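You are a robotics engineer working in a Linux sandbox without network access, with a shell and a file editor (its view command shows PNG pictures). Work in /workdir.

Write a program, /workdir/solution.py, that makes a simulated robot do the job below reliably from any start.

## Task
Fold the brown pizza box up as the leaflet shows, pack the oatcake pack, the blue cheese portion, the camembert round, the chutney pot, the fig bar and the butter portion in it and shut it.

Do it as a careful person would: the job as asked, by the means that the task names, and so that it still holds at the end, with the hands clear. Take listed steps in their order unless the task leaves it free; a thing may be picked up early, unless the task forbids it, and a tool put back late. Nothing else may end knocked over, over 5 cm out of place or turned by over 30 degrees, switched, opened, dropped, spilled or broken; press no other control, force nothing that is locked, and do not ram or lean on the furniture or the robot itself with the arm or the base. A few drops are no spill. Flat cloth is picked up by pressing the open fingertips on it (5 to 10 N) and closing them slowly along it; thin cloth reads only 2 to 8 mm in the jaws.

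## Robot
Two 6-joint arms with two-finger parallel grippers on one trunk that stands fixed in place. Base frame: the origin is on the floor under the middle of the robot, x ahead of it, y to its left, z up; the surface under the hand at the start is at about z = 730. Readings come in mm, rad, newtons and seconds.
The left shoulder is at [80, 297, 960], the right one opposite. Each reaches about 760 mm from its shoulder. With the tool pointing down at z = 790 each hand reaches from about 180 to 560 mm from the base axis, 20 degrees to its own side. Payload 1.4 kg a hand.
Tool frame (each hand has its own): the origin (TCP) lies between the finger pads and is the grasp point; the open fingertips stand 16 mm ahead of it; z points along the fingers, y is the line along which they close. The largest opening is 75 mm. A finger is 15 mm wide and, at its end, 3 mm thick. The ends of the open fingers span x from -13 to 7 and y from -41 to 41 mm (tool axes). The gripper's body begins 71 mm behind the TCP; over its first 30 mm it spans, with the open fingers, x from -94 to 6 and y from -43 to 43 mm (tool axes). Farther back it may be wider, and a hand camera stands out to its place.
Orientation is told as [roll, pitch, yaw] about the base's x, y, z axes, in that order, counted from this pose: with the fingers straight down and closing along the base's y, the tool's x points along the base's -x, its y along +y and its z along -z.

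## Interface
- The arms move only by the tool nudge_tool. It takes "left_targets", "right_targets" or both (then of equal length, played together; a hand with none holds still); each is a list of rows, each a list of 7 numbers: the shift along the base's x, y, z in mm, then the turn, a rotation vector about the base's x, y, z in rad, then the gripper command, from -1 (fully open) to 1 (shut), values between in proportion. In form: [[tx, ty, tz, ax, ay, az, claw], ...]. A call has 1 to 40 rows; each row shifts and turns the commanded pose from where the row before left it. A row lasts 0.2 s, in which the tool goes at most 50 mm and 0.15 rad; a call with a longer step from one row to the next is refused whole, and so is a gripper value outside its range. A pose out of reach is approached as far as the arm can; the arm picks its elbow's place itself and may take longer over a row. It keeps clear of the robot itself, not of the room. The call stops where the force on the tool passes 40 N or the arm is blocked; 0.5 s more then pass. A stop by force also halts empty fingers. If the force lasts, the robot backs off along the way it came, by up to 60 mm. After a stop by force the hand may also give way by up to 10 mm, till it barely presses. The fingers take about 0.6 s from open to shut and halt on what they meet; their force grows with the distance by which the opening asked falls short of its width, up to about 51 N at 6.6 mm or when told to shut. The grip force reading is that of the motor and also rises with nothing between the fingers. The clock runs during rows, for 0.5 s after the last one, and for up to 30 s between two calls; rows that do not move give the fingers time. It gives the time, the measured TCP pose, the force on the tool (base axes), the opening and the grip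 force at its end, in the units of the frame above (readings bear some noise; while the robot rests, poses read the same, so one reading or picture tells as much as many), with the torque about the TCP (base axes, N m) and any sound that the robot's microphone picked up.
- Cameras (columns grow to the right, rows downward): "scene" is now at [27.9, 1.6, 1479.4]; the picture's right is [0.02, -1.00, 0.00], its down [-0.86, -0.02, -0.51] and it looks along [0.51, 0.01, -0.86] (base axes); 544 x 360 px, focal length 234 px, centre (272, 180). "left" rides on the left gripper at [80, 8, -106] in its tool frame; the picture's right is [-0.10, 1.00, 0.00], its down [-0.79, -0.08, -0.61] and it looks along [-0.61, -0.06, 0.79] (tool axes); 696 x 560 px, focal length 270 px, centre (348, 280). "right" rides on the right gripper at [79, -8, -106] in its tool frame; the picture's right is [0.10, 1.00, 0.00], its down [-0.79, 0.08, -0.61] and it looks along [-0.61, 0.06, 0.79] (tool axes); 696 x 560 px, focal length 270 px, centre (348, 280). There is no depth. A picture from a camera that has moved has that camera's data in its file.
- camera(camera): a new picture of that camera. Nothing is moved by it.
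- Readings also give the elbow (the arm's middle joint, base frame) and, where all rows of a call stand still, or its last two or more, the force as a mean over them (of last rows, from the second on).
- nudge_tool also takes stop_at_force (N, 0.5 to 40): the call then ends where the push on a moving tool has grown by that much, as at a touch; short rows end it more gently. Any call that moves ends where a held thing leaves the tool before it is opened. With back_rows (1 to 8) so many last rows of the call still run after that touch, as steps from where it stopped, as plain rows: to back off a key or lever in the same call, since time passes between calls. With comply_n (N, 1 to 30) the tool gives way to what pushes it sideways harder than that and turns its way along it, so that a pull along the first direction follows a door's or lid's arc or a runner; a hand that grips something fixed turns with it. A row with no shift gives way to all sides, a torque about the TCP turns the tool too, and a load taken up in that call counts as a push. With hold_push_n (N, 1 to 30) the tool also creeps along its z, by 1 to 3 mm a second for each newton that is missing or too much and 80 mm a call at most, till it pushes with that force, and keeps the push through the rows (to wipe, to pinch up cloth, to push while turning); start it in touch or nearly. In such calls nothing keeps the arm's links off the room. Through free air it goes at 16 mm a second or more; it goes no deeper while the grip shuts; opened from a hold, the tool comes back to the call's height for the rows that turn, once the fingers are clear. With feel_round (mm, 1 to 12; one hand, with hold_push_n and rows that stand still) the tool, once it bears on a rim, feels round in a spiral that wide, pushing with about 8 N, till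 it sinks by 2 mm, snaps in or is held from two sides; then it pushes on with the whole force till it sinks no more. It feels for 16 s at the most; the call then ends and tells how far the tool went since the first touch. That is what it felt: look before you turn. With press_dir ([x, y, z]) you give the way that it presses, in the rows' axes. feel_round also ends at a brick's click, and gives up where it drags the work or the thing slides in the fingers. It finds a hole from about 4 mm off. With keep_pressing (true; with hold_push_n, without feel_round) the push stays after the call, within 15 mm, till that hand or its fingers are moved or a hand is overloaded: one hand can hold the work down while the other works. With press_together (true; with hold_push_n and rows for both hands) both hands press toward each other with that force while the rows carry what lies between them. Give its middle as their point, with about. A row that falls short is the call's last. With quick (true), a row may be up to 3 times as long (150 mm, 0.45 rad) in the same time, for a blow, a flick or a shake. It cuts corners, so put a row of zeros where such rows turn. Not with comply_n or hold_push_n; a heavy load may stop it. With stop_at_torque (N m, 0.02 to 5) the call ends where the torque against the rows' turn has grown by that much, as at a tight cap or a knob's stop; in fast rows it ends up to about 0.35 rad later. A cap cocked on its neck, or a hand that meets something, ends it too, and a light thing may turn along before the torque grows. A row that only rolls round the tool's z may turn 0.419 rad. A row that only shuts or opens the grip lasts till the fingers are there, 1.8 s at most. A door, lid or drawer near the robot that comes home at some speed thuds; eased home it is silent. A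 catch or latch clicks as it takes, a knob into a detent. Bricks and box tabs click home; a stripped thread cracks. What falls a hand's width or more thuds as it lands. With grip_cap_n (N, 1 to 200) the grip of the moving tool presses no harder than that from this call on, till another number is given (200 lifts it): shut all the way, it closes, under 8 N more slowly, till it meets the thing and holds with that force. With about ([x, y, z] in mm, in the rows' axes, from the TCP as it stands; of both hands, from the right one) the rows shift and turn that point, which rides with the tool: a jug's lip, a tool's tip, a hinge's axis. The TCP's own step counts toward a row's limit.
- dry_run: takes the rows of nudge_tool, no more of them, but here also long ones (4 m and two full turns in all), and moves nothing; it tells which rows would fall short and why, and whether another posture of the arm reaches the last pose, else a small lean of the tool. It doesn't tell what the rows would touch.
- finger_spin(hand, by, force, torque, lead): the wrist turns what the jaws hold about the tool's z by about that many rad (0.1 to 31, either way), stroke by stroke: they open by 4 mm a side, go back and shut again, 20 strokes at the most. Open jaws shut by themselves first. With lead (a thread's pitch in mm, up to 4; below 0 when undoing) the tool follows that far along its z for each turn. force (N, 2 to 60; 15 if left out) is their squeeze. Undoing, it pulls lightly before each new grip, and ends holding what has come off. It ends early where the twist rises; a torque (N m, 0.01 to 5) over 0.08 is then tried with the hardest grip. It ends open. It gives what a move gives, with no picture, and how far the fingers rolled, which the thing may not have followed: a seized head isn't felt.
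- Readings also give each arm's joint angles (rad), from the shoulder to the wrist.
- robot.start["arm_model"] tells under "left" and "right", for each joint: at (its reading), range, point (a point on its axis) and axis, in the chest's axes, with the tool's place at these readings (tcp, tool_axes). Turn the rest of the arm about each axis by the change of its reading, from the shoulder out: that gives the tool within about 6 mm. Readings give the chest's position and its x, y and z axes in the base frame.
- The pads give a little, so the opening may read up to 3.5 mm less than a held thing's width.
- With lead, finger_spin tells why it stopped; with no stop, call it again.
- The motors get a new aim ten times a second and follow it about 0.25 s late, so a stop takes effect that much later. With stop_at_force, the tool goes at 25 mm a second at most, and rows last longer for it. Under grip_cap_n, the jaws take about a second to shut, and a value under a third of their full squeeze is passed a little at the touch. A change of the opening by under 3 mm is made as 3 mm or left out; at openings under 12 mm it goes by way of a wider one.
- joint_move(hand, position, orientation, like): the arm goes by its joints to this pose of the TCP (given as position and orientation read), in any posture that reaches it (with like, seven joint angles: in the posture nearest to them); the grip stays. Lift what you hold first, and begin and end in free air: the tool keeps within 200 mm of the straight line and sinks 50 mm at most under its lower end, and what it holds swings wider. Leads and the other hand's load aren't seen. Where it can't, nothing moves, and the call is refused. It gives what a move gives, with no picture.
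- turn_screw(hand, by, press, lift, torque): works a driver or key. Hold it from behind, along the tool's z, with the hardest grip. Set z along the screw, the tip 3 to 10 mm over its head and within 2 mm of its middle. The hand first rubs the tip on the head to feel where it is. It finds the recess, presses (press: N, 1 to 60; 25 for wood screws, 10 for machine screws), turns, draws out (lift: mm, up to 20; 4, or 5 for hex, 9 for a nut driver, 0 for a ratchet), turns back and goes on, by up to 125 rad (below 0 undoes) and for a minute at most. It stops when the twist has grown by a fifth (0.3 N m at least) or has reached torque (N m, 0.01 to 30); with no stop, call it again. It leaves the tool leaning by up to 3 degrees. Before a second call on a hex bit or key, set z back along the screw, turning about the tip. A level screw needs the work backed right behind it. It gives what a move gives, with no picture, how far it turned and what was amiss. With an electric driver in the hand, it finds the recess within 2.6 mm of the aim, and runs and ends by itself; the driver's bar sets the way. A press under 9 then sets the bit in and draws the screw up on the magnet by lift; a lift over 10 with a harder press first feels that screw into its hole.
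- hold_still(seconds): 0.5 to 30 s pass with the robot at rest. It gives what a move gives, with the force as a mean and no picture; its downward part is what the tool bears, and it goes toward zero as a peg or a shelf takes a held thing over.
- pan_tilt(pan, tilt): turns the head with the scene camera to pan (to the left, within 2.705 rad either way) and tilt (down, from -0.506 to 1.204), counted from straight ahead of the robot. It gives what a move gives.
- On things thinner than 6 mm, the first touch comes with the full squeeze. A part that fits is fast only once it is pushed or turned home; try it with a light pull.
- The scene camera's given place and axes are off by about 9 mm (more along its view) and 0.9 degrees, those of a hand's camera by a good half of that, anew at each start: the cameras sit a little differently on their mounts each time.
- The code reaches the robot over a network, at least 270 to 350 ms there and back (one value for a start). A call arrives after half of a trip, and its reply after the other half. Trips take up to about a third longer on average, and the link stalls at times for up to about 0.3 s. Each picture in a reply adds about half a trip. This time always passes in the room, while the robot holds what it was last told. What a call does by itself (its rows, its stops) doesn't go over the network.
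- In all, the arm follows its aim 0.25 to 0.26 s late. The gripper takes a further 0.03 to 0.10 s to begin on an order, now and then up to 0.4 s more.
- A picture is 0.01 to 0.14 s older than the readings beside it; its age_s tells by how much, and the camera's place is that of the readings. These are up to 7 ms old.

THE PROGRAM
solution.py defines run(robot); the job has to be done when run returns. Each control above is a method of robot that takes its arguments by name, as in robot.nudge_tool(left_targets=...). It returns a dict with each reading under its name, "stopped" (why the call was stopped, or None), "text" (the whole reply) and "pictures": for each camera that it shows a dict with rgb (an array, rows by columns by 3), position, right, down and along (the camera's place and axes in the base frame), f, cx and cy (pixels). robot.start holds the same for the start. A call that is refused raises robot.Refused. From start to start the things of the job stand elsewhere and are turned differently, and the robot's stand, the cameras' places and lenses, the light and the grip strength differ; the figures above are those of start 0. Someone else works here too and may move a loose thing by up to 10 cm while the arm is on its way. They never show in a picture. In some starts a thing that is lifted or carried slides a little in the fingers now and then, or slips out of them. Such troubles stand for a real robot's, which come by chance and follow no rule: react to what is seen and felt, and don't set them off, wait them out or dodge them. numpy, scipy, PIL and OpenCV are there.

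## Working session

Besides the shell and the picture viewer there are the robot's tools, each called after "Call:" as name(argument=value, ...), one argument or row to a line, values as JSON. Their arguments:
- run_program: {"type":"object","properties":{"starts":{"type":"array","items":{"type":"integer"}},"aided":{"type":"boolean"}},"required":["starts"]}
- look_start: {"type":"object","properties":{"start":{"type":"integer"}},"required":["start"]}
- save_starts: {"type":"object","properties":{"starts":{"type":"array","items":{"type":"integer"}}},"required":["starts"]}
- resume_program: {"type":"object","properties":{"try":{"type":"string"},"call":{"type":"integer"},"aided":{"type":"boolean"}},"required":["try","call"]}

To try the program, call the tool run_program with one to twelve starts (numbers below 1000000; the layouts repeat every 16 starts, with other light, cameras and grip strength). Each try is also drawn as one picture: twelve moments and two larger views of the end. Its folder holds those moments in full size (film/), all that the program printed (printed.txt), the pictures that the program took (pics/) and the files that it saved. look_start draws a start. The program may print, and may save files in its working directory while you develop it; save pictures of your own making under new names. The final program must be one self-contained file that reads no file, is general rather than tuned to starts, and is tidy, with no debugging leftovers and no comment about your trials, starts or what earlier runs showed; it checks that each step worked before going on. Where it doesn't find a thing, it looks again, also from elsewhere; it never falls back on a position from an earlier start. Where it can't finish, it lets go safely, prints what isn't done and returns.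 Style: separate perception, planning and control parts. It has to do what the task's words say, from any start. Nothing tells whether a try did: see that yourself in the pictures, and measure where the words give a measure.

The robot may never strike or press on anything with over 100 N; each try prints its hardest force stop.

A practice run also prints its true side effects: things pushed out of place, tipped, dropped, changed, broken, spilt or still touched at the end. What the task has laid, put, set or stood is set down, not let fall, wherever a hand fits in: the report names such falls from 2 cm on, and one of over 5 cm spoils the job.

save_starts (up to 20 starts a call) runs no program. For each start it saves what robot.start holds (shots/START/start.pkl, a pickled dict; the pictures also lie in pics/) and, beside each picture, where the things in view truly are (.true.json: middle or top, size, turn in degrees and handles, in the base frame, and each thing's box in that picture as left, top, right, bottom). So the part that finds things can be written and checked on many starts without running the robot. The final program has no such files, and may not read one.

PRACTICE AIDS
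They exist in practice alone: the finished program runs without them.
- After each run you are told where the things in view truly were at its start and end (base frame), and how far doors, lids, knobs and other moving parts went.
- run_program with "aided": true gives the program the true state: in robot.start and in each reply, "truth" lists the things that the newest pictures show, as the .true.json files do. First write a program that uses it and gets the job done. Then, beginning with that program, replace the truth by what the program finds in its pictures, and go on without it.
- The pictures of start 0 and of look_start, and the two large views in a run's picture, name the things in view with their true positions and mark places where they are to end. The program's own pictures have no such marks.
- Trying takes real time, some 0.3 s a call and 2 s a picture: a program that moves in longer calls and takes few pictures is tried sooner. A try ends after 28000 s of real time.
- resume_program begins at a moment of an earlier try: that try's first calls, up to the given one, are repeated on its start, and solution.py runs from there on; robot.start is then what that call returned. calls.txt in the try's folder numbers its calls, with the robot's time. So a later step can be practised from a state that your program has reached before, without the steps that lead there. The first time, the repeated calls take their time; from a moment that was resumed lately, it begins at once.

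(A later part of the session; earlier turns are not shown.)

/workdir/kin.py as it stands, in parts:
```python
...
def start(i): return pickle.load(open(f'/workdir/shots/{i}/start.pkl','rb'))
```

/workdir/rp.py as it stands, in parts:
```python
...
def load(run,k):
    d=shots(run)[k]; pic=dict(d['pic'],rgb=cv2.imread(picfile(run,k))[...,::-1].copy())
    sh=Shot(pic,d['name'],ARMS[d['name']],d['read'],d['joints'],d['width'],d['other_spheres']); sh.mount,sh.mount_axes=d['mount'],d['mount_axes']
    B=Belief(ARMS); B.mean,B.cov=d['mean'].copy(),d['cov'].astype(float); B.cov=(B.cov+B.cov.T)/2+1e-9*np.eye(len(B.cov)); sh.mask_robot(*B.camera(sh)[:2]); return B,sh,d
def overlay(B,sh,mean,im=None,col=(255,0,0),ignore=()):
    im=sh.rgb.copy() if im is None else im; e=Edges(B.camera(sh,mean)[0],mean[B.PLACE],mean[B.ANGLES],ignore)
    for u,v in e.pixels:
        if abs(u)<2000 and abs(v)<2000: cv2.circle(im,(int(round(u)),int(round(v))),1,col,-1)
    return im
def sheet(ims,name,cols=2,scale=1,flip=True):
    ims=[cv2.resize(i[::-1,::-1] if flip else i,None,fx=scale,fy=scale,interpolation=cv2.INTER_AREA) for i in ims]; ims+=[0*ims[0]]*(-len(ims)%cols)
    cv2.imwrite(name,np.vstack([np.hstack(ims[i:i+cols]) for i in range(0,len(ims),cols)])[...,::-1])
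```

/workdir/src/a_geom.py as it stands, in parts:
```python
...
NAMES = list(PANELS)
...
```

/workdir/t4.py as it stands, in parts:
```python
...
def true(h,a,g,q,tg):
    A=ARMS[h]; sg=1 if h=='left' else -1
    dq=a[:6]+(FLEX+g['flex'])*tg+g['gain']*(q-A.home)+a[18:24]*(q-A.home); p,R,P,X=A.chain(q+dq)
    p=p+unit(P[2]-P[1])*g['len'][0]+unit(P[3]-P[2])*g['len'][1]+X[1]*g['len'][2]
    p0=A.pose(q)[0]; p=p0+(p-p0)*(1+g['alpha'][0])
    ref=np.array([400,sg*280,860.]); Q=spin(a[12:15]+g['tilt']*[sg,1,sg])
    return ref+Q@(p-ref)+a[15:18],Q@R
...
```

```bash
cd /workdir; cat dev.py; cat rp.py; ls runs/054_start11 runs/054_start11/pics runs/054_start11/film
```

```text
# ------------------------------------------------------------------ development harness (not part of the program)
import os, pickle, time, functools, traceback
TN={'right side':'near side','left side':'far side','right front ear':'near front ear','left front ear':'far front ear','right back ear':'near back ear','left back ear':'far back ear','front wall':'front','wall top':'rim','inner wall':'inner','back wall':'back','lid':'lid','lid flap':'flap','right lid wing':'near wing','left lid wing':'far wing'}
SH={n:''.join(w[0] for w in n.split()).upper() if ' ' in n else n for n in NAMES}
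ints=lambda v:' '.join(f'{x:.0f}' for x in v)
class Dev:
    def __init__(s,robot):
        s.robot=robot; s.start=robot.start; s.Refused=robot.Refused; s.n=0; s.t=0; s.A={n:0. for n in NAMES}; s.shown=dict(s.A); s.box=None; s.tilt=0; s.T={}; s.f=open('log.txt','w'); s.shots=[]; s.points={}; s.bench=None; s.note(robot.start); s.fits=[]
    def log(s,*a): print(*a,file=s.f,flush=True)
    def note(s,r):
        s.t=r.get('time_s',s.t)
        for t in r.get('truth') or []:
            n=t['name'].replace('brown pizza box ',''); s.T[t['name']]=t
            if n in TN: s.A[TN[n]]=t['now']
            if t['name']=='brown pizza box': s.box=np.r_[t['centre'][:2],t['yaw']%360-180]; s.tilt=t['tilt']
    def truth(s):
        if s.box is None: return ''
        ch=[n for n in NAMES if abs(s.A[n]-s.shown[n])>1.9]; s.shown.update({n:s.A[n] for n in ch})
        return '| '+' '.join(f'{SH[n]}={s.A[n]:.0f}' for n in ch)+f' [{ints(s.box)}{" t%d"%s.tilt if s.tilt else ""}]'
    def __getattr__(s,k):
        def call(**kw):
            s.n+=1
            try: r=getattr(s.robot,k)(**kw)
            except s.Refused as e: s.log('  REFUSED',k,e); raise
            s.note(r); s.last=(k,kw)
            if r.get('stopped'): s.log('  STOP',s.n,r['stopped'][:130])
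            for key,v in r.items():
                if key not in('stopped','text','time_s','chest position','chest axes','head pan, tilt','truth','pictures','arm_model','taken') and not key.startswith(('left_','right_')) and 'joints allow' not in key and not key.startswith('stop'): s.log('  EXTRA',s.n,key,str(v)[:110])
            return r
        return call
def felt(h):
    p,R,P,A=h.arm.chain(h.q); J=cross(A,h.tip(h.aim.finger)[0]-P)/1000; w=1/(FRICTION*STIFFNESS)
    return np.linalg.lstsq(J*w[:,None],STIFFNESS*(h.aim.plain+h.aim.lead*.5-h.read_joints)*w,rcond=None)[0]
def wrap(cls,name,before=None,after=None):
    f=getattr(cls,name)
    @functools.wraps(f)
    def g(self,*a,**k):
        if before: before(self,*a,**k)
        try: r=f(self,*a,**k)
        except Interrupted as e:
            if not hasattr(e,'said'): e.said=1; D.log('  INTERRUPTED',name,str(e)[:60],[f'{t.name}:{t.lineno}' for t in traceback.extract_tb(e.__traceback__) if t.name!='g'][-4:])
            raise
        if after: after(self,r,*a,**k)
        return r
    setattr(cls,name,g)
def on_take(b,r,reply):
    k,kw=D.last; F=D.bench.frame; out=[]
    for h in b.hands:
        if h.name+'_targets' in kw or k=='hold_still' and h.aim.squeeze:
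            (t,R),(g,Rg)=h.tip(h.aim.finger),h.aimed_tip(h.aim.finger)
            out.append(f"{h.name[0].upper()}({ints(F.local(t))}) e({ints((t-g)@F.R)}) r({ints(deg(turn_between(Rg,R))@F.R)}) f({ints(felt(h)@F.R)}) w{h.width:.0f} g{h.grip:.0f}")
    D.log(f'  {D.n} {D.t:.0f}s',*out,D.truth())
def on_shoot(b,shot,hand):
    B=D.bench.belief; d={k:v for k,v in shot.__dict__.items() if k in('name','joints','mount','mount_axes','width','other_spheres')}
    d.update(n=D.n,pic={k:v for k,v in shot.picture.items() if k!='rgb'},mean=B.mean.copy(),cov=B.cov.astype('f4'),doubts=dict(D.bench.doubts),box=D.box,A=dict(D.A),read=hand.read_joints,foods={f.name:D.T.get(f.name) for f in D.bench.foods}); D.shots.append(d)
def on_accept(B,ok,score,mean,cov,found):
    e='' if D.box is None else f'err({ints(mean[B.PLACE]-D.box)}) '+' '.join(f'{SH[n]}{a-D.A[n]:+.0f}' for n,a in zip(NAMES,mean[B.ANGLES]) if abs(a-D.A[n])>3.5 and n not in riders(D.bench.doubts))
    D.shots[-1].update(after=mean.copy(),ok=ok,score=score,found=found)
    D.log(f'  {D.n} look{len(D.shots)-1} {D.shots[-1]["name"][0]} {"ok" if ok else "REJECT"} {found:.2f}/{score:.0f} ({ints(mean[B.PLACE])})',e,D.truth())
def on_seek(f,r,shot,camera,spots):
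    t=D.T.get(f.name); e='' if t is None or r[0] is None else ints(np.r_[r[0][:2]-t['centre'][:2],0 if f.round else (r[0][2]-t['yaw'])%180-90])
    D.log(f'    {f.name[:7]} {r[1]:.2f} at({"" if r[0] is None else ints(r[0])}) err({e})')
def snapshot():
    b=D.bench; keep=lambda o,skip:{k:v for k,v in o.__dict__.items() if k not in skip}
    return pickle.dumps(dict(belief=(b.belief.mean,b.belief.cov),hands=[keep(h,('arm','nominal')) for h in b.body.hands],foods=[(f.place,f.floor) for f in b.foods],site=b.site and b.site.__dict__,bench=keep(b,('body','left','right','belief','foods','site')),
        folder=keep(D.folder,('bench','body','belief','left','right')),packed=[f.name for f in D.packer.packed],dev=(D.A,D.box,D.T)))
def restore(S):
    b=D.bench; S=pickle.loads(S); b.belief.mean,b.belief.cov=S['belief']; b.__dict__.update(S['bench']); D.folder.__dict__.update(S['folder']); D.A,D.box,D.T=S['dev']
    for h,d in zip(b.body.hands,S['hands']): h.__dict__.update(d)
    b.calibrate()
    for f,(p,z) in zip(b.foods,S['foods']): f.place,f.floor=p,z
    D.packer.packed=[f for f in b.foods if f.name in S['packed']]
    if S['site']: b.site=Site(*S['site']['args']); b.site.args=S['site']['args']
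def dev_run(robot,only=None,resume=None,patch=None):
    global D
    D=Dev(robot); bench=D.bench=Bench(D); folder=D.folder=Folder(bench); packer=D.packer=Packer(bench); steps=job(bench,folder,packer)
    wrap(Body,'take',after=on_take); wrap(Body,'shoot',after=on_shoot); wrap(Belief,'accept',after=on_accept); wrap(Food,'seek',after=on_seek)
    wrap(Site,'__init__',after=lambda s,r,*a:(setattr(s,'args',a),D.log(' site',ints(a))))
    fmt=lambda a:getattr(a,'name',None) or (f'{a.food.name[:7]} {a.hand.name} L{a.lengthwise:d} p{a.pitch}' if isinstance(a,Grasp) else f'({ints(a)})' if isinstance(a,(np.ndarray,tuple)) else f'{a:.0f}' if isinstance(a,float) else str(a) if isinstance(a,(str,int)) else '')
    for cls,names in((Folder,'lift roll_up bend_over pin turn_ear sweep seat_tabs hold_front'),(Bench,'drag carry grip_side search free_hands'),(Packer,'take stow take_stock'),(Body,'withdraw regain')):
        for n in names.split(): wrap(cls,n,before=lambda s,*a,n=n,**k:D.log(' >',n,*map(fmt,a if n!='sweep' else ())))
    wrap(Folder,'measure',after=lambda s,r,n:D.log(f' = {n} {r:.0f} (true {D.A[n]:.0f}) over {s.overfold.get(n,0):.0f}'))
    if patch: patch(D)
    def staged(name,step):
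        def g(self=None):
            if not any(h.rows for h in bench.body.hands): D.points[D.n]=(name,snapshot())
            D.log(f'# {name} n={D.n} t={D.t:.0f} cpu={time.process_time():.0f}')
            try: return step()
            except Interrupted as e:
                if not hasattr(e,'said'): D.log('  INTERRUPTED',str(e)[:60],[f'{t.name}:{t.lineno}' for t in traceback.extract_tb(e.__traceback__) if t.name!='g'][-4:])
                raise
        return g
    if resume:
        D.n=resume[1]; D.points={k:v for k,v in pickle.load(open(f'/workdir/runs/{resume[0]}/points.pkl','rb')).items() if k<=D.n}; name,S=D.points[D.n]; restore(S)
        steps=steps[[s[0] for s in steps].index(name):]
    if only: steps=[s for s in steps if any(w in s[0] for w in only)]
    try: work(bench,[(n,staged(n,f),k) for n,f,k in steps])
    except Exception: D.log(traceback.format_exc()); print(traceback.format_exc()[-400:])
    finally:
        D.log(f'# END n={D.n} t={D.t:.0f}',' '.join(f'{SH[n]}={a:.0f}' for n,a in D.A.items())); pickle.dump(D.shots,open('shots.pkl','wb')); pickle.dump(D.points,open('points.pkl','wb'))
def this_start():
    import re; m=re.search(r'start(\d+)',os.getcwd()); return int(m.group(1)) if m else 0
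"""replay logged shots: from rp import *; S=shots('052_start12'); B,sh,d=load(run,k)"""
import pickle,glob,numpy as np,cv2,os
exec(''.join(open(f).read() for f in sorted(glob.glob('/workdir/src/*.py'))))
from functools import lru_cache
START=pickle.load(open('/workdir/shots/3/start.pkl','rb')); ARMS={h:Arm(START,h) for h in('left','right')}
@lru_cache(None)
def shots(run): return pickle.load(open(f'/workdir/runs/{run}/shots.pkl','rb'))
def picfile(run,k):
    d=shots(run)[k]; fs=sorted(glob.glob(f'/workdir/runs/{run}/pics/*.png')); fs=[f for f in fs if not os.path.basename(f).startswith('000')]
    return fs[k]
def load(run,k):
    d=shots(run)[k]; pic=dict(d['pic'],rgb=cv2.imread(picfile(run,k))[...,::-1].copy())
    sh=Shot(pic,d['name'],ARMS[d['name']],d['read'],d['joints'],d['width'],d['other_spheres']); sh.mount,sh.mount_axes=d['mount'],d['mount_axes']
    B=Belief(ARMS); B.mean,B.cov=d['mean'].copy(),d['cov'].astype(float); B.cov=(B.cov+B.cov.T)/2+1e-9*np.eye(len(B.cov)); sh.mask_robot(*B.camera(sh)[:2]); return B,sh,d
def overlay(B,sh,mean,im=None,col=(255,0,0),ignore=()):
    im=sh.rgb.copy() if im is None else im; e=Edges(B.camera(sh,mean)[0],mean[B.PLACE],mean[B.ANGLES],ignore)
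    for u,v in e.pixels:
        if abs(u)<2000 and abs(v)<2000: cv2.circle(im,(int(round(u)),int(round(v))),1,col,-1)
    return im
def sheet(ims,name,cols=2,scale=1,flip=True):
    ims=[cv2.resize(i[::-1,::-1] if flip else i,None,fx=scale,fy=scale,interpolation=cv2.INTER_AREA) for i in ims]; ims+=[0*ims[0]]*(-len(ims)%cols)
    cv2.imwrite(name,np.vstack([np.hstack(ims[i:i+cols]) for i in range(0,len(ims),cols)])[...,::-1])
runs/054_start11:
calls.txt
film
film.png
log.txt
pics
points.pkl
printed.txt
shots.pkl
solution.py

runs/054_start11/film:
00_325s.png
01_343s.png
02_362s.png
03_383s.png
04_405s.png
05_427s.png
06_476s.png
07_503s.png
08_531s.png
09_560s.png
10_590s.png
11_605s.png

runs/054_start11/pics:
144_right.json
144_right.png
146_right.json
146_right.png
150_right.json
150_right.png
154_right.json
154_right.png
155_left.json
155_left.png
163_right.json
163_right.png
185_right.json
185_right.png
189_right.json
189_right.png
192_right.json
192_right.png
193_left.json
193_left.png
202_right.json
202_right.png
222_right.json
222_right.png
226_right.json
226_right.png
230_right.json
230_right.png
231_left.json
231_left.png
236_right.json
236_right.png
239_right.json
239_right.png
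243_right.json
243_right.png
246_right.json
246_right.png
247_left.json
247_left.png
256_right.json
256_right.png
```

```bash
cd /workdir; cat > t9.py <<'E'
from rp import *
run='054_start11'
ims=[]
for k in (0,4):
    B,sh,d=load(run,k)
    m=d['after'].copy(); m[B.ANGLES]=[d['A'][n] for n in NAMES]
    ims+= [sh.rgb, overlay(B,sh,m)]
sheet(ims,'v/a.png',2,1)
E
python3 t9.py; python3 - <<'E'
import pickle
r=pickle.load(open('/workdir/shots/3/start.pkl','rb'))
import json,glob
f=glob.glob('/workdir/shots/3/pics/*scene*.true.json') or glob.glob('/workdir/shots/3/*scene*.true.json') or glob.glob('/workdir/shots/3/**/*.true.json',recursive=True)
print(f)
for t in json.load(open(f[0]))[:30] if isinstance(json.load(open(f[0])),list) else json.load(open(f[0])).items(): print(str(t)[:260])
E
```

```text
['/workdir/shots/3/pics/000_scene.true.json']
('time_s', 0.0)
('things', [{'name': 'brown pizza box', 'centre': [419.0, -136.0, 731.0], 'size': [188.0, 198.0, 3.0], 'yaw': -179.0, 'tilt': 0, 'foot_top_z': [730.0, 733.0], 'box': [262, 145, 337, 208]}, {'name': 'oatcake pack', 'centre': [337.0, 185.0, 743.0], 'size': [44.0
```

View /workdir/v/a.png

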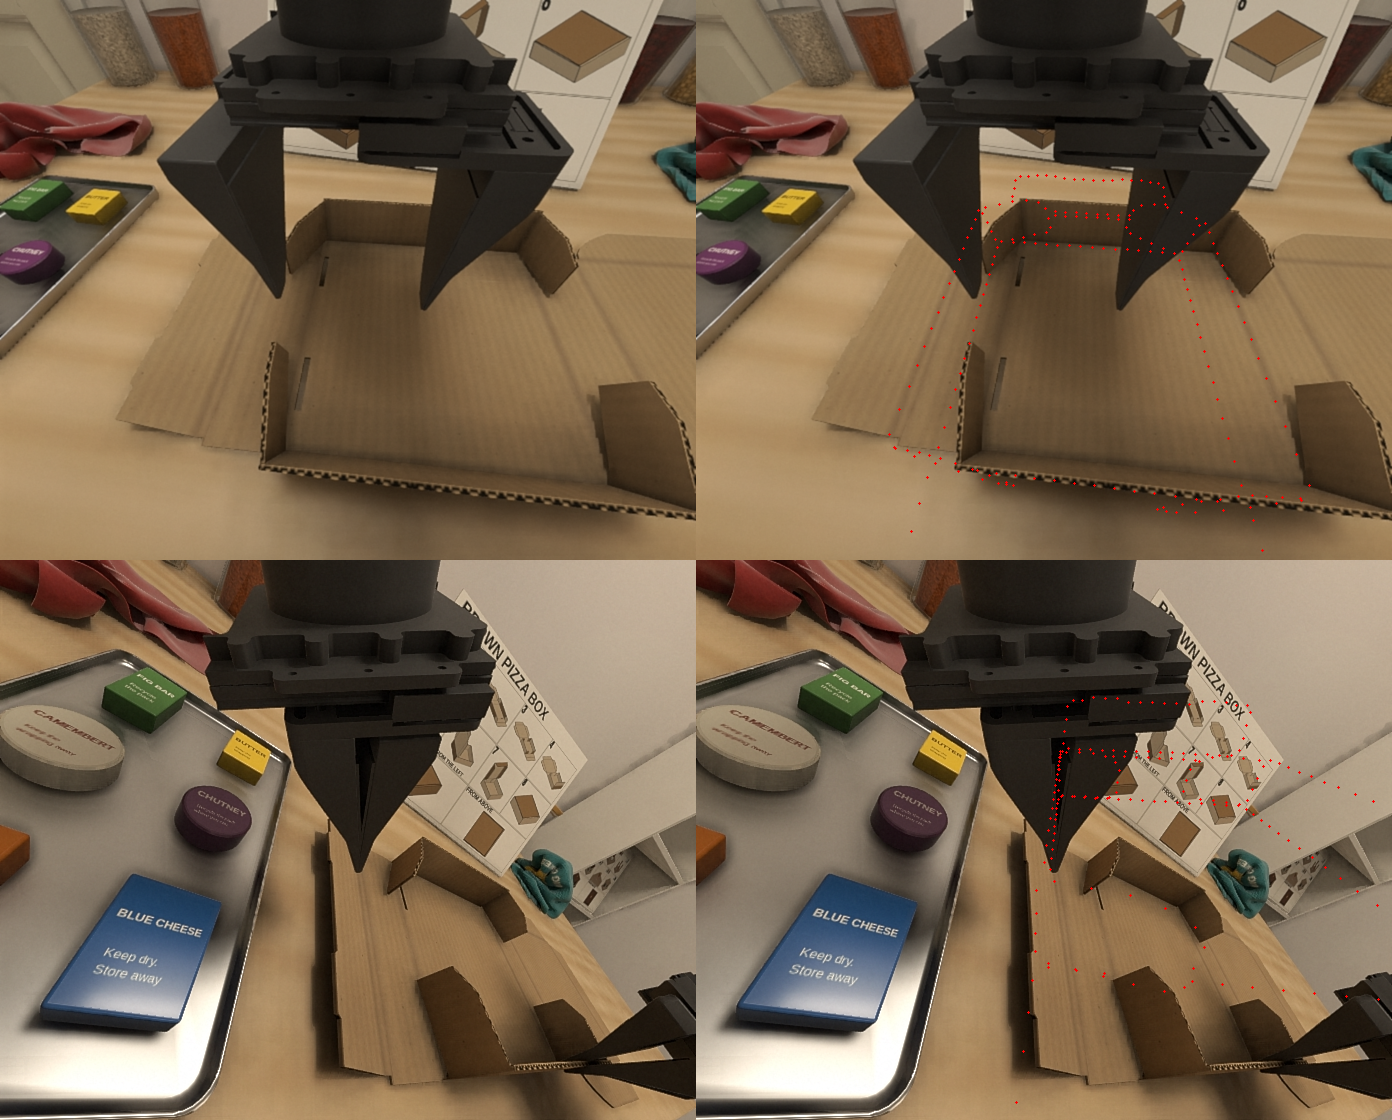

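```bash
cd /workdir; sed -i 's/    return fs\[k\]/    return fs[k+len(fs)-len(shots(run))]/' rp.py; cat > t9.py <<'E'
from rp import *
run='054_start11'
ims=[]
for k in (3,4):
    B,sh,d=load(run,k)
    m=d['after'].copy(); m[B.ANGLES]=[d['A'][n] for n in NAMES]
    ims+= [sh.rgb, overlay(B,sh,m)]
sheet(ims,'v/a.png',2,1)
E
python3 t9.py; python3 - <<'E'
import json
for t in json.load(open('/workdir/shots/3/pics/000_scene.true.json'))['things']:
    if 'pizza' in t['name']: print(str(t)[:330])
E
```

```text
{'name': 'brown pizza box', 'centre': [419.0, -136.0, 731.0], 'size': [188.0, 198.0, 3.0], 'yaw': -179.0, 'tilt': 0, 'foot_top_z': [730.0, 733.0], 'box': [262, 145, 337, 208]}
{'name': 'brown pizza box inside', 'top': [419.0, -138.0, 733.0], 'size': [161.0, 161.0], 'yaw': -179.0}
{'name': 'brown pizza box right front ear', 'centre': [297.0, -14.0, 731.0], 'handles': [[301.0, 8.0, 731.0]], 'moves': 'turns', 'axis': [1.0, 0.03, 0.0], 'pivot': [297.0, -44.0, 731.0], 'now': -0.0, 'shut_open': [90.0, 0.0], 'box': [252, 208, 275, 225]}
{'name': 'brown pizza box right side', 'centre': [300.0, -139.0, 731.0], 'moves': 'turns', 'axis': [-0.03, 1.0, 0.0], 'pivot': [325.0, -139.0, 731.0], 'now': 0.0, 'shut_open': [90.0, 0.0], 'box': [272, 197, 341, 223]}
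{'name': 'brown pizza box front wall', 'centre': [415.0, -12.0, 731.0], 'moves': 'turns', 'axis': [1.0, 0.03, 0.0], 'pivot': [416.0, -37.0, 731.0], 'now': -0.0, 'shut_open': [90.0, 0.0], 'box': [246, 154, 271, 211]}
{'name': 'brown pizza box wall top', 'centre': [415.0, 15.0, 731.0], 'moves': 'turns', 'axis': [1.0, 0.03, 0.0], 'pivot': [415.0, 12.0, 731.0], 'now': -0.0, 'shut_open': [90.0, 0.0], 'box': [245, 157, 254, 210]}
{'name': 'brown pizza box inner wall', 'centre': [414.0, 43.0, 731.0], 'handles': [[414.0, 59.0, 731.0]], 'moves': 'turns', 'axis': [1.0, 0.03, 0.0], 'pivot': [415.0, 19.0, 731.0], 'now': 0.0, 'shut_open': [90.0, 0.0], 'box': [230, 157, 252, 211]}
{'name': 'brown pizza box right back ear', 'centre': [303.0, -262.0, 731.0], 'handles': [[308.0, -283.0, 731.0]], 'moves': 'turns', 'axis': [-1.0, -0.03, 0.0], 'pivot': [302.0, -235.0, 731.0], 'now': 0.0, 'shut_open': [90.0, 0.0], 'box': [336, 195, 358, 211]}
{'name': 'brown pizza box left front ear', 'centre': [534.0, -8.0, 731.0], 'handles': [[523.0, 14.0, 731.0]], 'moves': 'turns', 'axis': [1.0, 0.03, 0.0], 'pivot': [535.0, -37.0, 731.0], 'now': -0.0, 'shut_open': [90.0, 0.0], 'box': [243, 142, 262, 156]}
```

View /workdir/v/a.png

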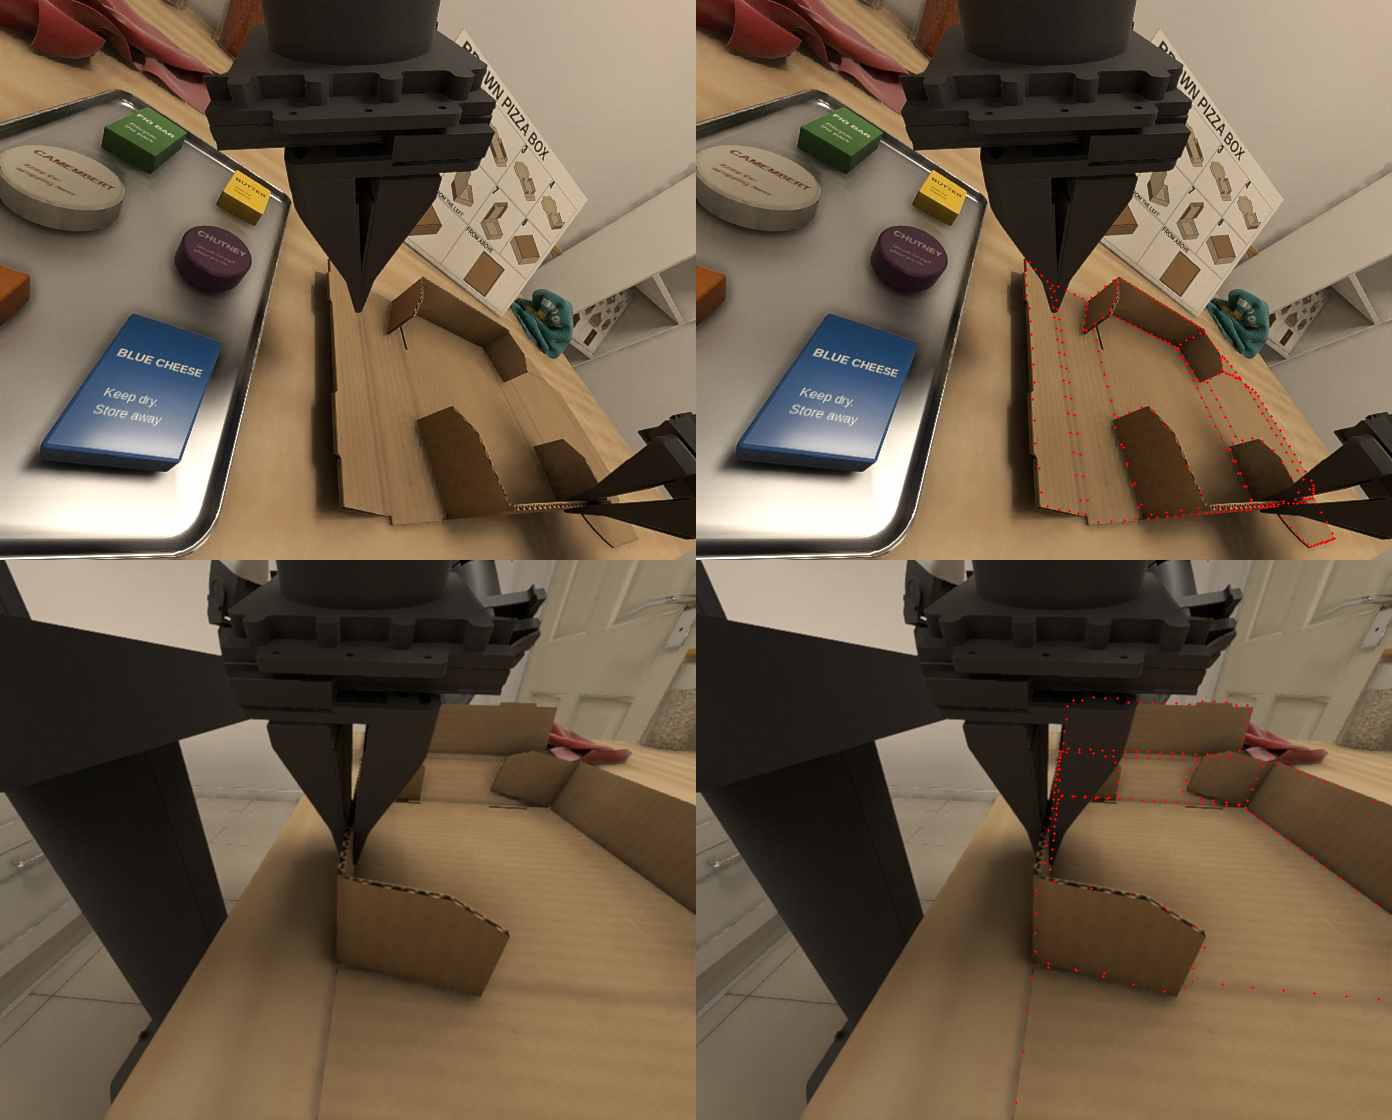

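```bash
cd /workdir; python3 - <<'E'
import cv2
im=cv2.imread('v/a.png')
a=im[690:850,400:640]; b=im[690:850,696+400:696+640]
c=im[250:370,350:530]; d=im[250:370,696+350:696+530]
import numpy as np
r=lambda x:cv2.resize(x,(720,480),interpolation=cv2.INTER_CUBIC)
cv2.imwrite('v/b.png',np.vstack([np.hstack([r(a),r(b)]),np.hstack([r(c),r(d)])]))
E
```

```text
(no output)
```

View /workdir/v/b.png

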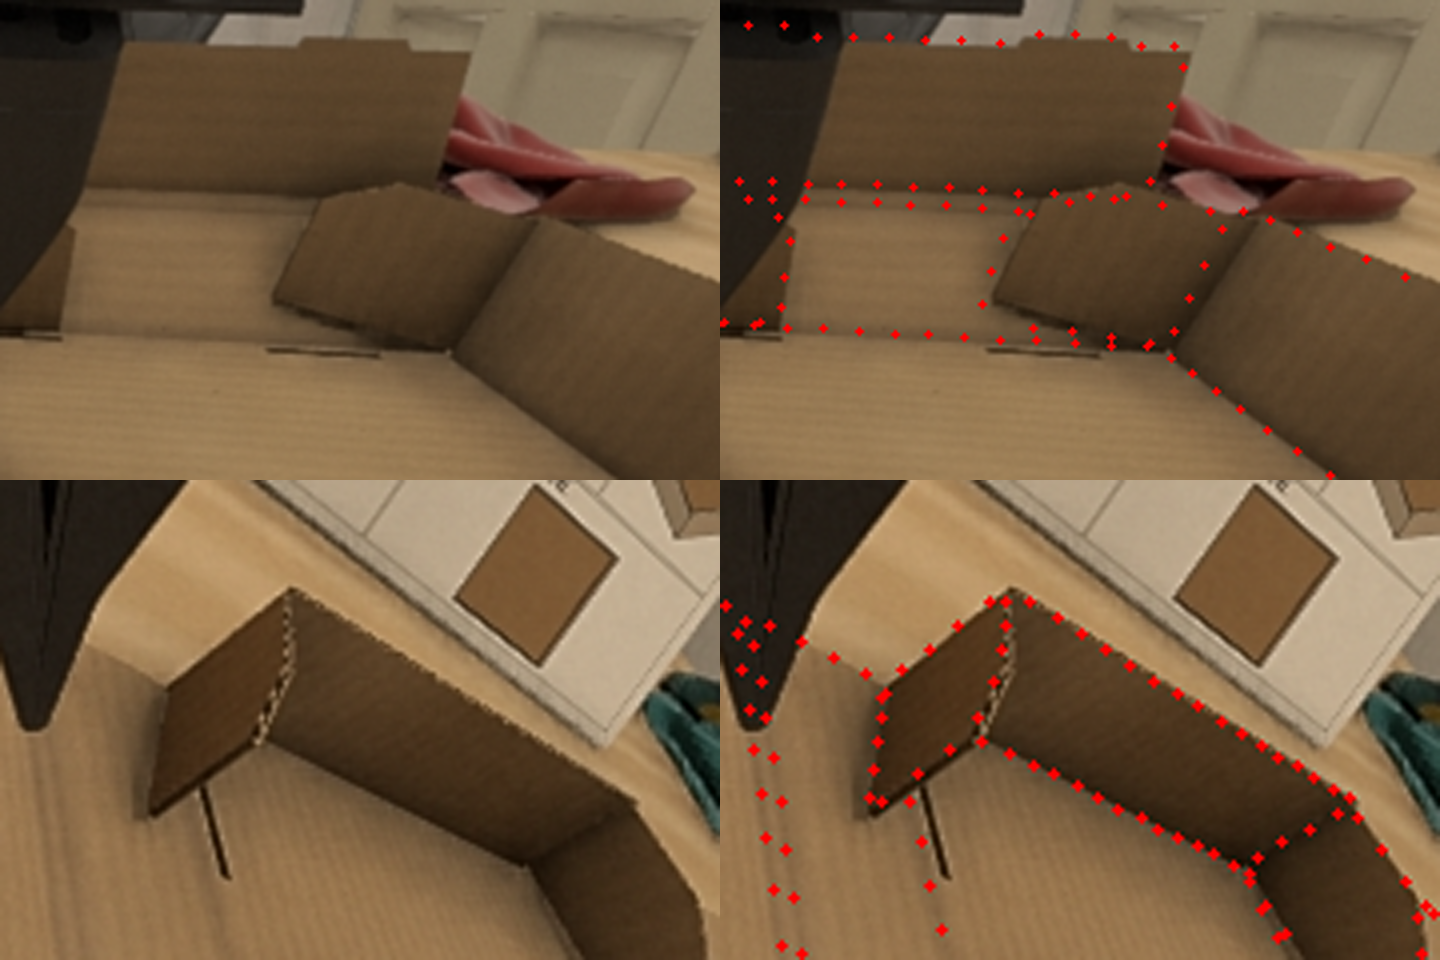

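```bash
cd /workdir; cat src/b_see.py
```

```text
# ==================================================================================== perception

def edge_samples(spacing=12.0):
    """Points along all cut edges and creases of the blank."""
    rows = []
    for index, panel in enumerate(PANELS.values()):
        corners = panel.outline
        winding = np.sign(cross(corners, np.roll(corners, -1, 0))[:, 2].sum())
        for k, (a, b) in enumerate(zip(corners, np.roll(corners, -1, 0))):
            count, along = int(round(norm(b - a) / spacing)), unit(b - a)
            for t in (np.arange(count) + 0.5) / max(count, 1):
                point, crease = a + (b - a) * t, k == len(corners) - 1
                joined = any(child.parent == panel.name and abs((point - child.hinge) @ child.out) < 0.7
                             and abs(along @ child.out) < 0.1 for child in PANELS.values())
                if panel.parent and not joined:
                    rows.append([index, crease, *point, *along, *(winding * cross(along, UP))])
    rows = np.array(rows)
    return rows[:, 0].astype(int), rows[:, 1] > 0, rows[:, 2:5], rows[:, 5:8], rows[:, 8:11]


EDGE_PANEL, EDGE_IS_CREASE, EDGE_POINT, EDGE_ALONG, EDGE_OUT = edge_samples()
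HULLS = [cv2.convexHull(p.outline[:, :2].astype('f4'))[:, 0] for p in PANELS.values()]


class Camera:
    def __init__(self, picture, position, axes):
        self.f, self.centre = picture['f'], np.array([picture['cx'], picture['cy']]) - 0.5
        self.position, self.axes = position, axes

    def project(self, points):
        local = (points - self.position) @ self.axes
        depth = np.maximum(local[..., 2:], 1e-3)
        return self.centre + self.f * local[..., :2] / depth, depth[..., 0]

    def on_plane(self, pixels, height):
        rays = np.concatenate([(pixels - self.centre) / self.f, np.ones_like(pixels[..., :1])], -1) @ self.axes.T
        return self.position + rays * (height - self.position[2]) / np.minimum(rays[..., 2:], -1e-3)


class Shot:
    """A hand camera's picture, with the arm's state and a mask of what the robot doesn't cover."""

    def __init__(self, picture, name, arm, read, joints, width, other_spheres):
        self.picture, self.name, self.joints = picture, name, joints
        self.rgb = np.asarray(picture['rgb'])
        smooth = cv2.GaussianBlur(self.rgb.astype('f4'), (0, 0), 0.8)
        self.grey = cv2.GaussianBlur(np.log(self.rgb.astype('f4').mean(2) + 6), (0, 0), 0.7)
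        self.hsv = cv2.cvtColor(smooth / 255, cv2.COLOR_RGB2HSV)
        self.colours = np.log(smooth + 12)
        self.colours -= 0.6 * self.colours.mean(2, keepdims=True)
        p, R = arm.pose(read)
        axes = Rotation.from_matrix(np.array([picture[k] for k in ('right', 'down', 'along')]).T).as_matrix()
        self.mount, self.mount_axes = R.T @ (picture['position'] - p), R.T @ axes
        self.width, self.other_spheres = width, other_spheres
        self.clear = None

    def mask_robot(self, camera, tool):
        covered = np.zeros(self.grey.shape, 'u1')
        parts = [[(x, y, z) for x in (-94, 10) for y in (-56, 56) for z in (-66, -135)]]
        for s in (-1, 1):
            parts.append([(x, s * (self.width / 2 + y), z) for z, low, thick in ((16, -6, 3), (-15, -30, 10), (-65, -94, 32))
                          for x in (low, 7) for y in (0, thick)])
        for part in parts:
            pixels, _ = camera.project(tool[0] + np.array(part) @ tool[1].T)
            cv2.fillConvexPoly(covered, cv2.convexHull(np.clip(pixels, -5e3, 5e3).astype('i4')), 1)
        for (u, v), depth, radius in zip(*camera.project(self.other_spheres[:, :3]), self.other_spheres[:, 3]):
            if depth > 40 and max(abs(u), abs(v)) < 5e3:
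                cv2.circle(covered, (int(u), int(v)), int(1.2 * radius * camera.f / depth), 1, -1)
        self.clear = cv2.erode(1 - covered, np.ones((15, 15)), borderValue=0).astype('f4')


def lookup(image, pixels):
    flat = np.clip(pixels, -9, 5e3).astype('f4').reshape(len(pixels), -1, 2)
    values = cv2.remap(image, flat, None, cv2.INTER_LINEAR, borderMode=cv2.BORDER_REPLICATE)
    return values.reshape(pixels.shape[:-1] + image.shape[2:])


def hidden_by_box(points, eye, turns, shifts, own=-1, ignore=()):
    """Which points have a panel between them and the eye."""
    hidden = np.zeros(len(points), bool)
    for k, hull in enumerate(HULLS):
        if NAMES[k] not in ignore:
            local, start = (points - shifts[k]) @ turns[k], (eye - shifts[k]) @ turns[k]
            height = (local[:, 2] - CARD / 2) * np.sign(start[2] - CARD / 2)
            share = (CARD / 2 - start[2]) / np.where(height < 0, local[:, 2] - start[2], 1)
            crossing = start[:2] + (local[:, :2] - start[:2]) * share[:, None]
            sides, offsets = np.roll(hull, -1, 0) - hull, crossing[:, None] - hull
            inside = (sides[:, 0] * offsets[..., 1] - sides[:, 1] * offsets[..., 0]) / norm(sides, axis=1) > 0.3
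            hidden |= (height < -1) & inside.all(1) & (own != k)
    return hidden


class Edges:
    """The box's edges as a camera would see them, and the traces of edges in the picture across each."""

    def __init__(self, camera, place, angles, ignore=(), only=None):
        self.camera = camera
        self.turns, self.shifts = turns, shifts = panel_poses(place, angles)
        R, angle = turns[EDGE_PANEL], np.asarray(angles)[EDGE_PANEL]
        middle, along, out = (np.einsum('nij,nj->ni', R, v) for v in (EDGE_POINT, EDGE_ALONG, EDGE_OUT))
        middle += shifts[EDGE_PANEL]
        sight = camera.position - middle
        face = np.sign((sight * R[:, :, 2]).sum(1))
        inset = EDGE_IS_CREASE * (face > 0) * CARD / 2 * np.tan(rad(np.clip(angle, 0, 120) / 2))
        points = middle + R[:, :, 2] * (face * CARD / 2)[:, None] - out * inset[:, None]
        wanted = np.array([n not in ignore and (only is None or rides_on(n, only)) for n in NAMES])[EDGE_PANEL]
        lifted = points + R[:, :, 2] * face[:, None] * 0.5 - out * EDGE_IS_CREASE[:, None]
        keep = wanted & (camera.project(points)[1] > 25)
        keep[keep] = ~hidden_by_box(lifted[keep], camera.position, turns, shifts, EDGE_PANEL[keep], ignore)
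        self.panel, self.points, self.along = EDGE_PANEL[keep], points[keep], along[keep]
        self.soft = (EDGE_IS_CREASE & (angle < 14))[keep]
        self.pixels, self.depth = camera.project(self.points)
        self.stroke = camera.project(self.points + self.along)[0] - self.pixels
        across = camera.project(self.points + out[keep])[0] - self.pixels
        self.normal = self.stroke[:, ::-1] * [1, -1] / (norm(self.stroke, axis=1)[:, None] + 1e-9)
        scale = (across * self.normal).sum(1)
        self.normal *= np.where(scale < 0, -1, 1)[:, None]
        self.step = np.where(self.soft, np.clip(0.55 * abs(scale), 0.45, 1.5), 0.6)
        cut_face_seen = (sight * out).sum(1) > 0.25 * norm(sight, axis=1)
        self.darkens = (cut_face_seen & ~EDGE_IS_CREASE)[keep]

    def trace(self, shot, reach):
        """Peaks of edge strength (0 to 1) within `reach` steps to either side of each sample."""
        offsets = np.arange(-reach - 16, reach + 17)
        line = self.pixels[:, None] + self.normal[:, None] * (self.step[:, None] * offsets)[..., None]
        length = norm(self.stroke, axis=1, keepdims=True) + 1e-9
        taps = (self.stroke * np.clip(6 * length, 3, 14) / length)[:, None] * np.linspace(-1, 1, 9)[:, None]
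        profile = lookup(shot.grey, line[:, :, None] + taps[:, None]).mean(2)
        clear = lookup(shot.clear, line) > 0.5
        slope = gaussian_filter1d(profile, 1.7, order=1) * 6
        sharp = abs(slope) - 0.7 * abs(gaussian_filter1d(profile, 8, order=1)) * 6
        sharp *= np.where(self.darkens[:, None] & (slope > 0), 0.25, 1)
        valley = gaussian_filter1d(profile, 8) - gaussian_filter1d(profile, 3.2)
        valley -= 2.5 * abs(gaussian_filter1d(profile, 6, order=1))
        strength = np.where(self.soft[:, None], valley / 0.012, sharp / 0.05)
        peak = (strength > np.roll(strength, 1, 1)) & (strength >= np.roll(strength, -1, 1)) & (strength > 0) & clear
        self.peaks = (peak * strength ** 2 / (1 + strength ** 2))[:, 16:-16]
        self.clear = clear[:, 16:-16]
        return self

    def support(self, blur):
        """For each sample and offset: how much edge lies near, and where its middle is."""
        offsets = np.arange(self.peaks.shape[1]) - self.peaks.shape[1] // 2
        weight, moment = (gaussian_filter1d(v, blur, mode='constant') * blur * 2.5 for v in (self.peaks, self.peaks * offsets))
        return weight, moment / (weight + 1e-9)

    def gradient(self):
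        """How many steps each sample moves across itself for a twist (turn, shift) of its panel."""
        camera = self.camera
        slant = ((self.pixels - camera.centre) * self.normal).sum(1, keepdims=True)
        push = np.c_[camera.f * self.normal, -slant] @ camera.axes.T / (self.depth * self.step)[:, None]
        return np.c_[cross(self.points, push), push]


def evidence(weight, clear):
    """Log odds that a sample lies on an edge of the box."""
    return np.log(0.35 + 2.6 * np.minimum(weight, 1)) * clear


def twists(points, axes):
    return np.c_[axes, cross(points, axes)]


class Belief:
    """Gaussian estimate of the arms' errors, the box's place and its creases.

    For each arm: joint offsets (6) and gains (6), tilt and shift of its foot (6), turn and shift of its
    camera (6). JITTER is the error of a single picture's camera pose."""

    ARM = {'right': slice(0, 24), 'left': slice(24, 48)}
    PLACE, ANGLES, JITTER = slice(48, 51), slice(51, 51 + len(NAMES)), slice(-6, None)

    def __init__(self, arms):
        self.arms = arms
        self.jitter = np.array([rad(0.15)] * 3 + [0.5] * 3)
        self.cov = np.diag(np.r_[np.ones(51), np.full(len(NAMES), 1e-3), self.jitter] ** 2)
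        self.mean = np.zeros(len(self.cov))
        for name, where in self.ARM.items():
            arm = arms[name]
            p, _, points, axes = arm.chain(arm.solve(arm.middle, DOWN_POSE))
            root = np.diag(np.r_[rad([0.9] * 3 + [2.6] * 3), [0.009] * 6, rad([0.3, 0.5, 0.3]), [3.5] * 3, [rad(0.4)] * 3, [4.5] * 3])
            root[15:18, :6] = -cross(axes, p - points).T @ root[:6, :6]
            self.cov[where, where] = root @ root.T
            self.mean[where][13] = rad(-0.8)
        self.random = np.random.default_rng(0)

    place = property(lambda self: self.mean[self.PLACE])
    angles = property(lambda self: self.mean[self.ANGLES])

    def true_arm(self, name, mean=None):
        """The arm as it truly stands, with the offsets and gains of its joints."""
        errors = (self.mean if mean is None else mean)[self.ARM[name]]
        return self.arms[name].moved(errors[12:15], errors[15:18]), errors[:6].copy(), errors[6:12].copy()

    def angle(self, name):
        return self.angles[NAMES.index(name)]

    def reset(self, where, values, spread):
        self.mean[where] = values
        self.cov[where, :] = self.cov[:, where] = 0
        index = np.arange(len(self.mean))[where]
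        self.cov[index, index] = np.square(spread)

    def set_angle(self, name, value, spread):
        self.reset(self.ANGLES.start + NAMES.index(name), value, spread)

    def loosen(self, shift, yaw):
        """The box may have moved by about this much."""
        self.cov[self.PLACE, self.PLACE] += np.diag([shift, shift, yaw]) ** 2

    def camera(self, shot, mean=None):
        """The camera's estimated pose, the tool's, and the twists of the camera by the state's parts."""
        mean = self.mean if mean is None else mean
        mount = mean[self.ARM[shot.name]][18:] + mean[self.JITTER]
        arm, offsets, gains = self.true_arm(shot.name, mean)
        swing = shot.joints - arm.home
        p, R, points, axes = arm.chain(shot.joints + offsets + gains * swing)
        camera = Camera(shot.picture, p + R @ (shot.mount + mount[3:]), R @ spin(mount[:3]) @ shot.mount_axes)
        joints, still = twists(points, axes), np.zeros((3, 3))
        moves = np.r_[joints, joints * swing[:, None], twists(arm.middle, np.eye(3)), np.c_[still, np.eye(3)],
                      twists(camera.position, R.T), np.c_[still, R.T]]
        return camera, (p, R), moves

    def jacobian(self, shot, edges, mean):
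        gradient, moves = edges.gradient(), self.camera(shot, mean)[2]
        J = np.zeros((len(gradient), len(mean)))
        J[:, self.ARM[shot.name]] = -gradient @ moves.T
        J[:, self.JITTER] = -gradient @ moves[18:].T
        J[:, self.PLACE] = np.c_[gradient[:, 3:5], gradient @ rad(twists(edges.shifts[:1], UP[None])[0])]
        hinges, axes = (np.einsum('nij,nj->ni', edges.turns, [getattr(p, k) for p in PANELS.values()]) for k in ('hinge', 'axis'))
        creases = gradient @ rad(twists(hinges + edges.shifts, axes)).T * RIDES[edges.panel]
        J[:, self.ANGLES.start + 1:self.ANGLES.stop] = creases[:, 1:]
        return J

    def match(self, shot, mean, spread, tries, ignore=()):
        """Slide the edge model onto the picture from many starting points around `mean`.

        `spread` scales their scatter. Gives the best one's score, state and covariance, and the share of
        the edges in view that were found."""
        edges = Edges(self.camera(shot, mean)[0], mean[self.PLACE], mean[self.ANGLES], ignore)
        if len(edges.points) < 10:
            return -np.inf, mean, self.cov, 0.0
        root = np.linalg.cholesky(self.cov + 1e-12 * np.eye(len(mean)))
        J = self.jacobian(shot, edges, mean) @ root
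        inside = (abs(edges.pixels - edges.camera.centre) < edges.camera.centre + 20).all(1)
        basis = np.linalg.svd(J * inside[:, None], full_matrices=False)[2][:12]
        A, prior = J @ basis.T, np.linalg.solve(root, self.mean - mean)
        width = np.median(norm(A[inside], axis=1)) * spread if inside.any() else 0
        reach = int(np.clip(4 * width, 14, 130))
        edges.trace(shot, reach)
        states = self.random.normal(size=(tries, len(basis))) * spread * (np.arange(tries) > 0)[:, None]
        rows, outer = np.arange(len(A)), (A[:, :, None] * A[:, None]).reshape(len(A), -1)
        for blur in np.repeat([b for b in (12, 7, 4) if b < 0.6 * width] + [2.5, 1.7], 3):
            weight, middle = edges.support(blur)
            index = np.clip(np.rint(states @ A.T).astype(int) + reach, 0, 2 * reach)
            trust = weight[rows, index] / (weight[rows, index] + 0.25) / (blur + 1) ** 2 * inside
            information = (trust @ outer).reshape(tries, len(basis), -1) + np.eye(len(basis))
            states = np.linalg.solve(information, ((trust * middle[rows, index]) @ A + basis @ prior)[..., None])[..., 0]
        index = np.clip(np.rint(states @ A.T).astype(int) + reach, 0, 2 * reach)
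        scores = evidence(weight[rows, index], edges.clear[rows, index]).sum(1) - ((states - basis @ prior) ** 2).sum(1)
        best = scores.argmax()
        state = prior + basis.T @ (states[best] - basis @ prior)
        cov = root @ (np.eye(len(mean)) + basis.T @ (np.linalg.inv(information[best]) - np.eye(len(basis))) @ basis) @ root.T
        seen = edges.clear[rows, index[best]]
        found = (weight[rows, index[best]][seen] > 0.3).sum() / max(seen.sum(), 25)
        return scores[best], mean + root @ state, cov, found

    def settle(self, shot, mean, spread=1.2, tries=150, ignore=()):
        for k in range(3):
            score, mean, cov, found = self.match(shot, mean, spread * (1, 0.25, 0)[k], (tries, 20, 1)[k], ignore)
        return score, mean, cov, found

    def accept(self, score, mean, cov, found):
        if found < 0.55 or score < 8:
            return False
        self.mean, self.cov = mean, cov
        self.reset(self.JITTER, 0, self.jitter)
        for arm in self.ARM.values():
            self.cov[arm, arm] += np.diag([rad(0.02)] * 6 + [0] * 9 + [0.1] * 3 + [0] * 6) ** 2
        return True

    def rough_places(self, shot, xs, ys, yaws, ignore, count=4):
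        """The likeliest places of the box on a grid, by the picture's edges of each direction."""
        maps = []
        for heading in np.arange(12) * 15:
            u, v = np.meshgrid(np.arange(-9, 10), np.arange(-9, 10))
            along, across = u * cos(heading) + v * sin(heading), v * cos(heading) - u * sin(heading)
            bell = np.exp(-along ** 2 / 40 - across ** 2 / 4.5)
            kernels = (bell * across, bell * (across ** 2 - (bell * across ** 2).sum() / bell.sum()))
            step, valley = (cv2.filter2D(shot.grey, -1, (2 * k / abs(k).sum()).astype('f4')) for k in kernels)
            for strength in (abs(step) / 0.05, np.maximum(valley - 0.5 * abs(step), 0) / 0.02):
                near = cv2.dilate(strength ** 2 / (1 + strength ** 2) * shot.clear, np.ones((9, 9)))
                maps.append((near - cv2.GaussianBlur(near, (0, 0), 16)) * shot.clear)
        maps, camera, results = np.array(maps), self.camera(shot)[0], []
        shifts = np.array([(x, y, 0) for x in xs for y in ys])
        for yaw in yaws:
            edges = Edges(camera, (xs.mean(), ys.mean(), yaw), self.angles, ignore)
            points = edges.points[::2] + (shifts - shifts.mean(0))[:, None]
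            pixels = camera.project(points)[0]
            stroke = camera.project(points + edges.along[::2])[0] - pixels
            layer = np.rint(deg(np.arctan2(stroke[..., 1], stroke[..., 0])) / 15).astype(int) % 12 * 2 + edges.soft[::2]
            u, v = np.clip(pixels, 0, np.array(shot.grey.shape[::-1]) - 1).astype(int).T
            results.append(np.c_[shifts[:, :2], np.full(len(shifts), yaw), maps[layer.T, v, u].sum(0)])
        results, places = np.concatenate(results), []
        for _ in range(count):
            places.append(results[results[:, 3].argmax(), :3])
            results = results[(abs(results[:, :3] - places[-1]) > (20, 20, 7)).any(1)]
        return places

    def find(self, shot, xs, ys, yaws, doubtful=()):
        """Search a wide area for the box; tells whether it was found."""
        shot.mask_robot(*self.camera(shot)[:2])
        results, mean, cov, ignore = [], self.mean, self.cov, riders(doubtful)
        for place in self.rough_places(shot, xs, ys, yaws, ignore):
            self.mean, self.cov = mean.copy(), cov.copy()
            self.reset(self.PLACE, place, (25, 25, 5))
            results.append(self.settle(shot, self.mean, 0.6, 400, ignore))
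        self.mean, self.cov = mean, cov
        return self.accept(*max(results, key=lambda r: r[0]))

    def scan(self, shot, mean, name, angles):
        """The angle at which a panel's edges fit the picture best, and their evidence."""
        camera, scores = self.camera(shot, mean)[0], []
        for angle in angles:
            trial = mean[self.ANGLES].copy()
            trial[NAMES.index(name)] = angle
            edges = Edges(camera, mean[self.PLACE], trial, only=name)
            scores.append(evidence(edges.trace(shot, 8).support(3.0)[0][:, 8], edges.clear[:, 8]).sum() if len(edges.points) else 0)
        return angles[np.argmax(scores)], max(scores)

    def track(self, shot, unknown=None, doubtful=()):
        """Update from a picture; tells whether the box was recognised.

        `unknown` maps panels to the range in which their angle is sought; `doubtful` ones are left out."""
        shot.mask_robot(*self.camera(shot)[:2])
        ignore, cov = riders([*(unknown or {}), *doubtful]), self.cov.copy()
        fit = self.settle(shot, self.mean, ignore=ignore)
        if fit[3] < 0.72:
            self.loosen(20, 5)
            wider = self.settle(shot, self.mean, 1.0, 600, ignore)
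            if wider[0] > fit[0] + 8:
                fit = wider
            else:
                self.cov = cov
        if unknown and fit[3] > 0.45:
            mean = fit[1]
            for name, (low, high) in unknown.items():
                angle, _ = self.scan(shot, mean, name, np.arange(low, high + 1, 2.5))
                self.set_angle(name, angle, 4)
                mean[self.ANGLES.start + NAMES.index(name)] = angle
            fit = self.settle(shot, mean, 0.1, 20, riders(doubtful))
        return self.accept(*fit)
```

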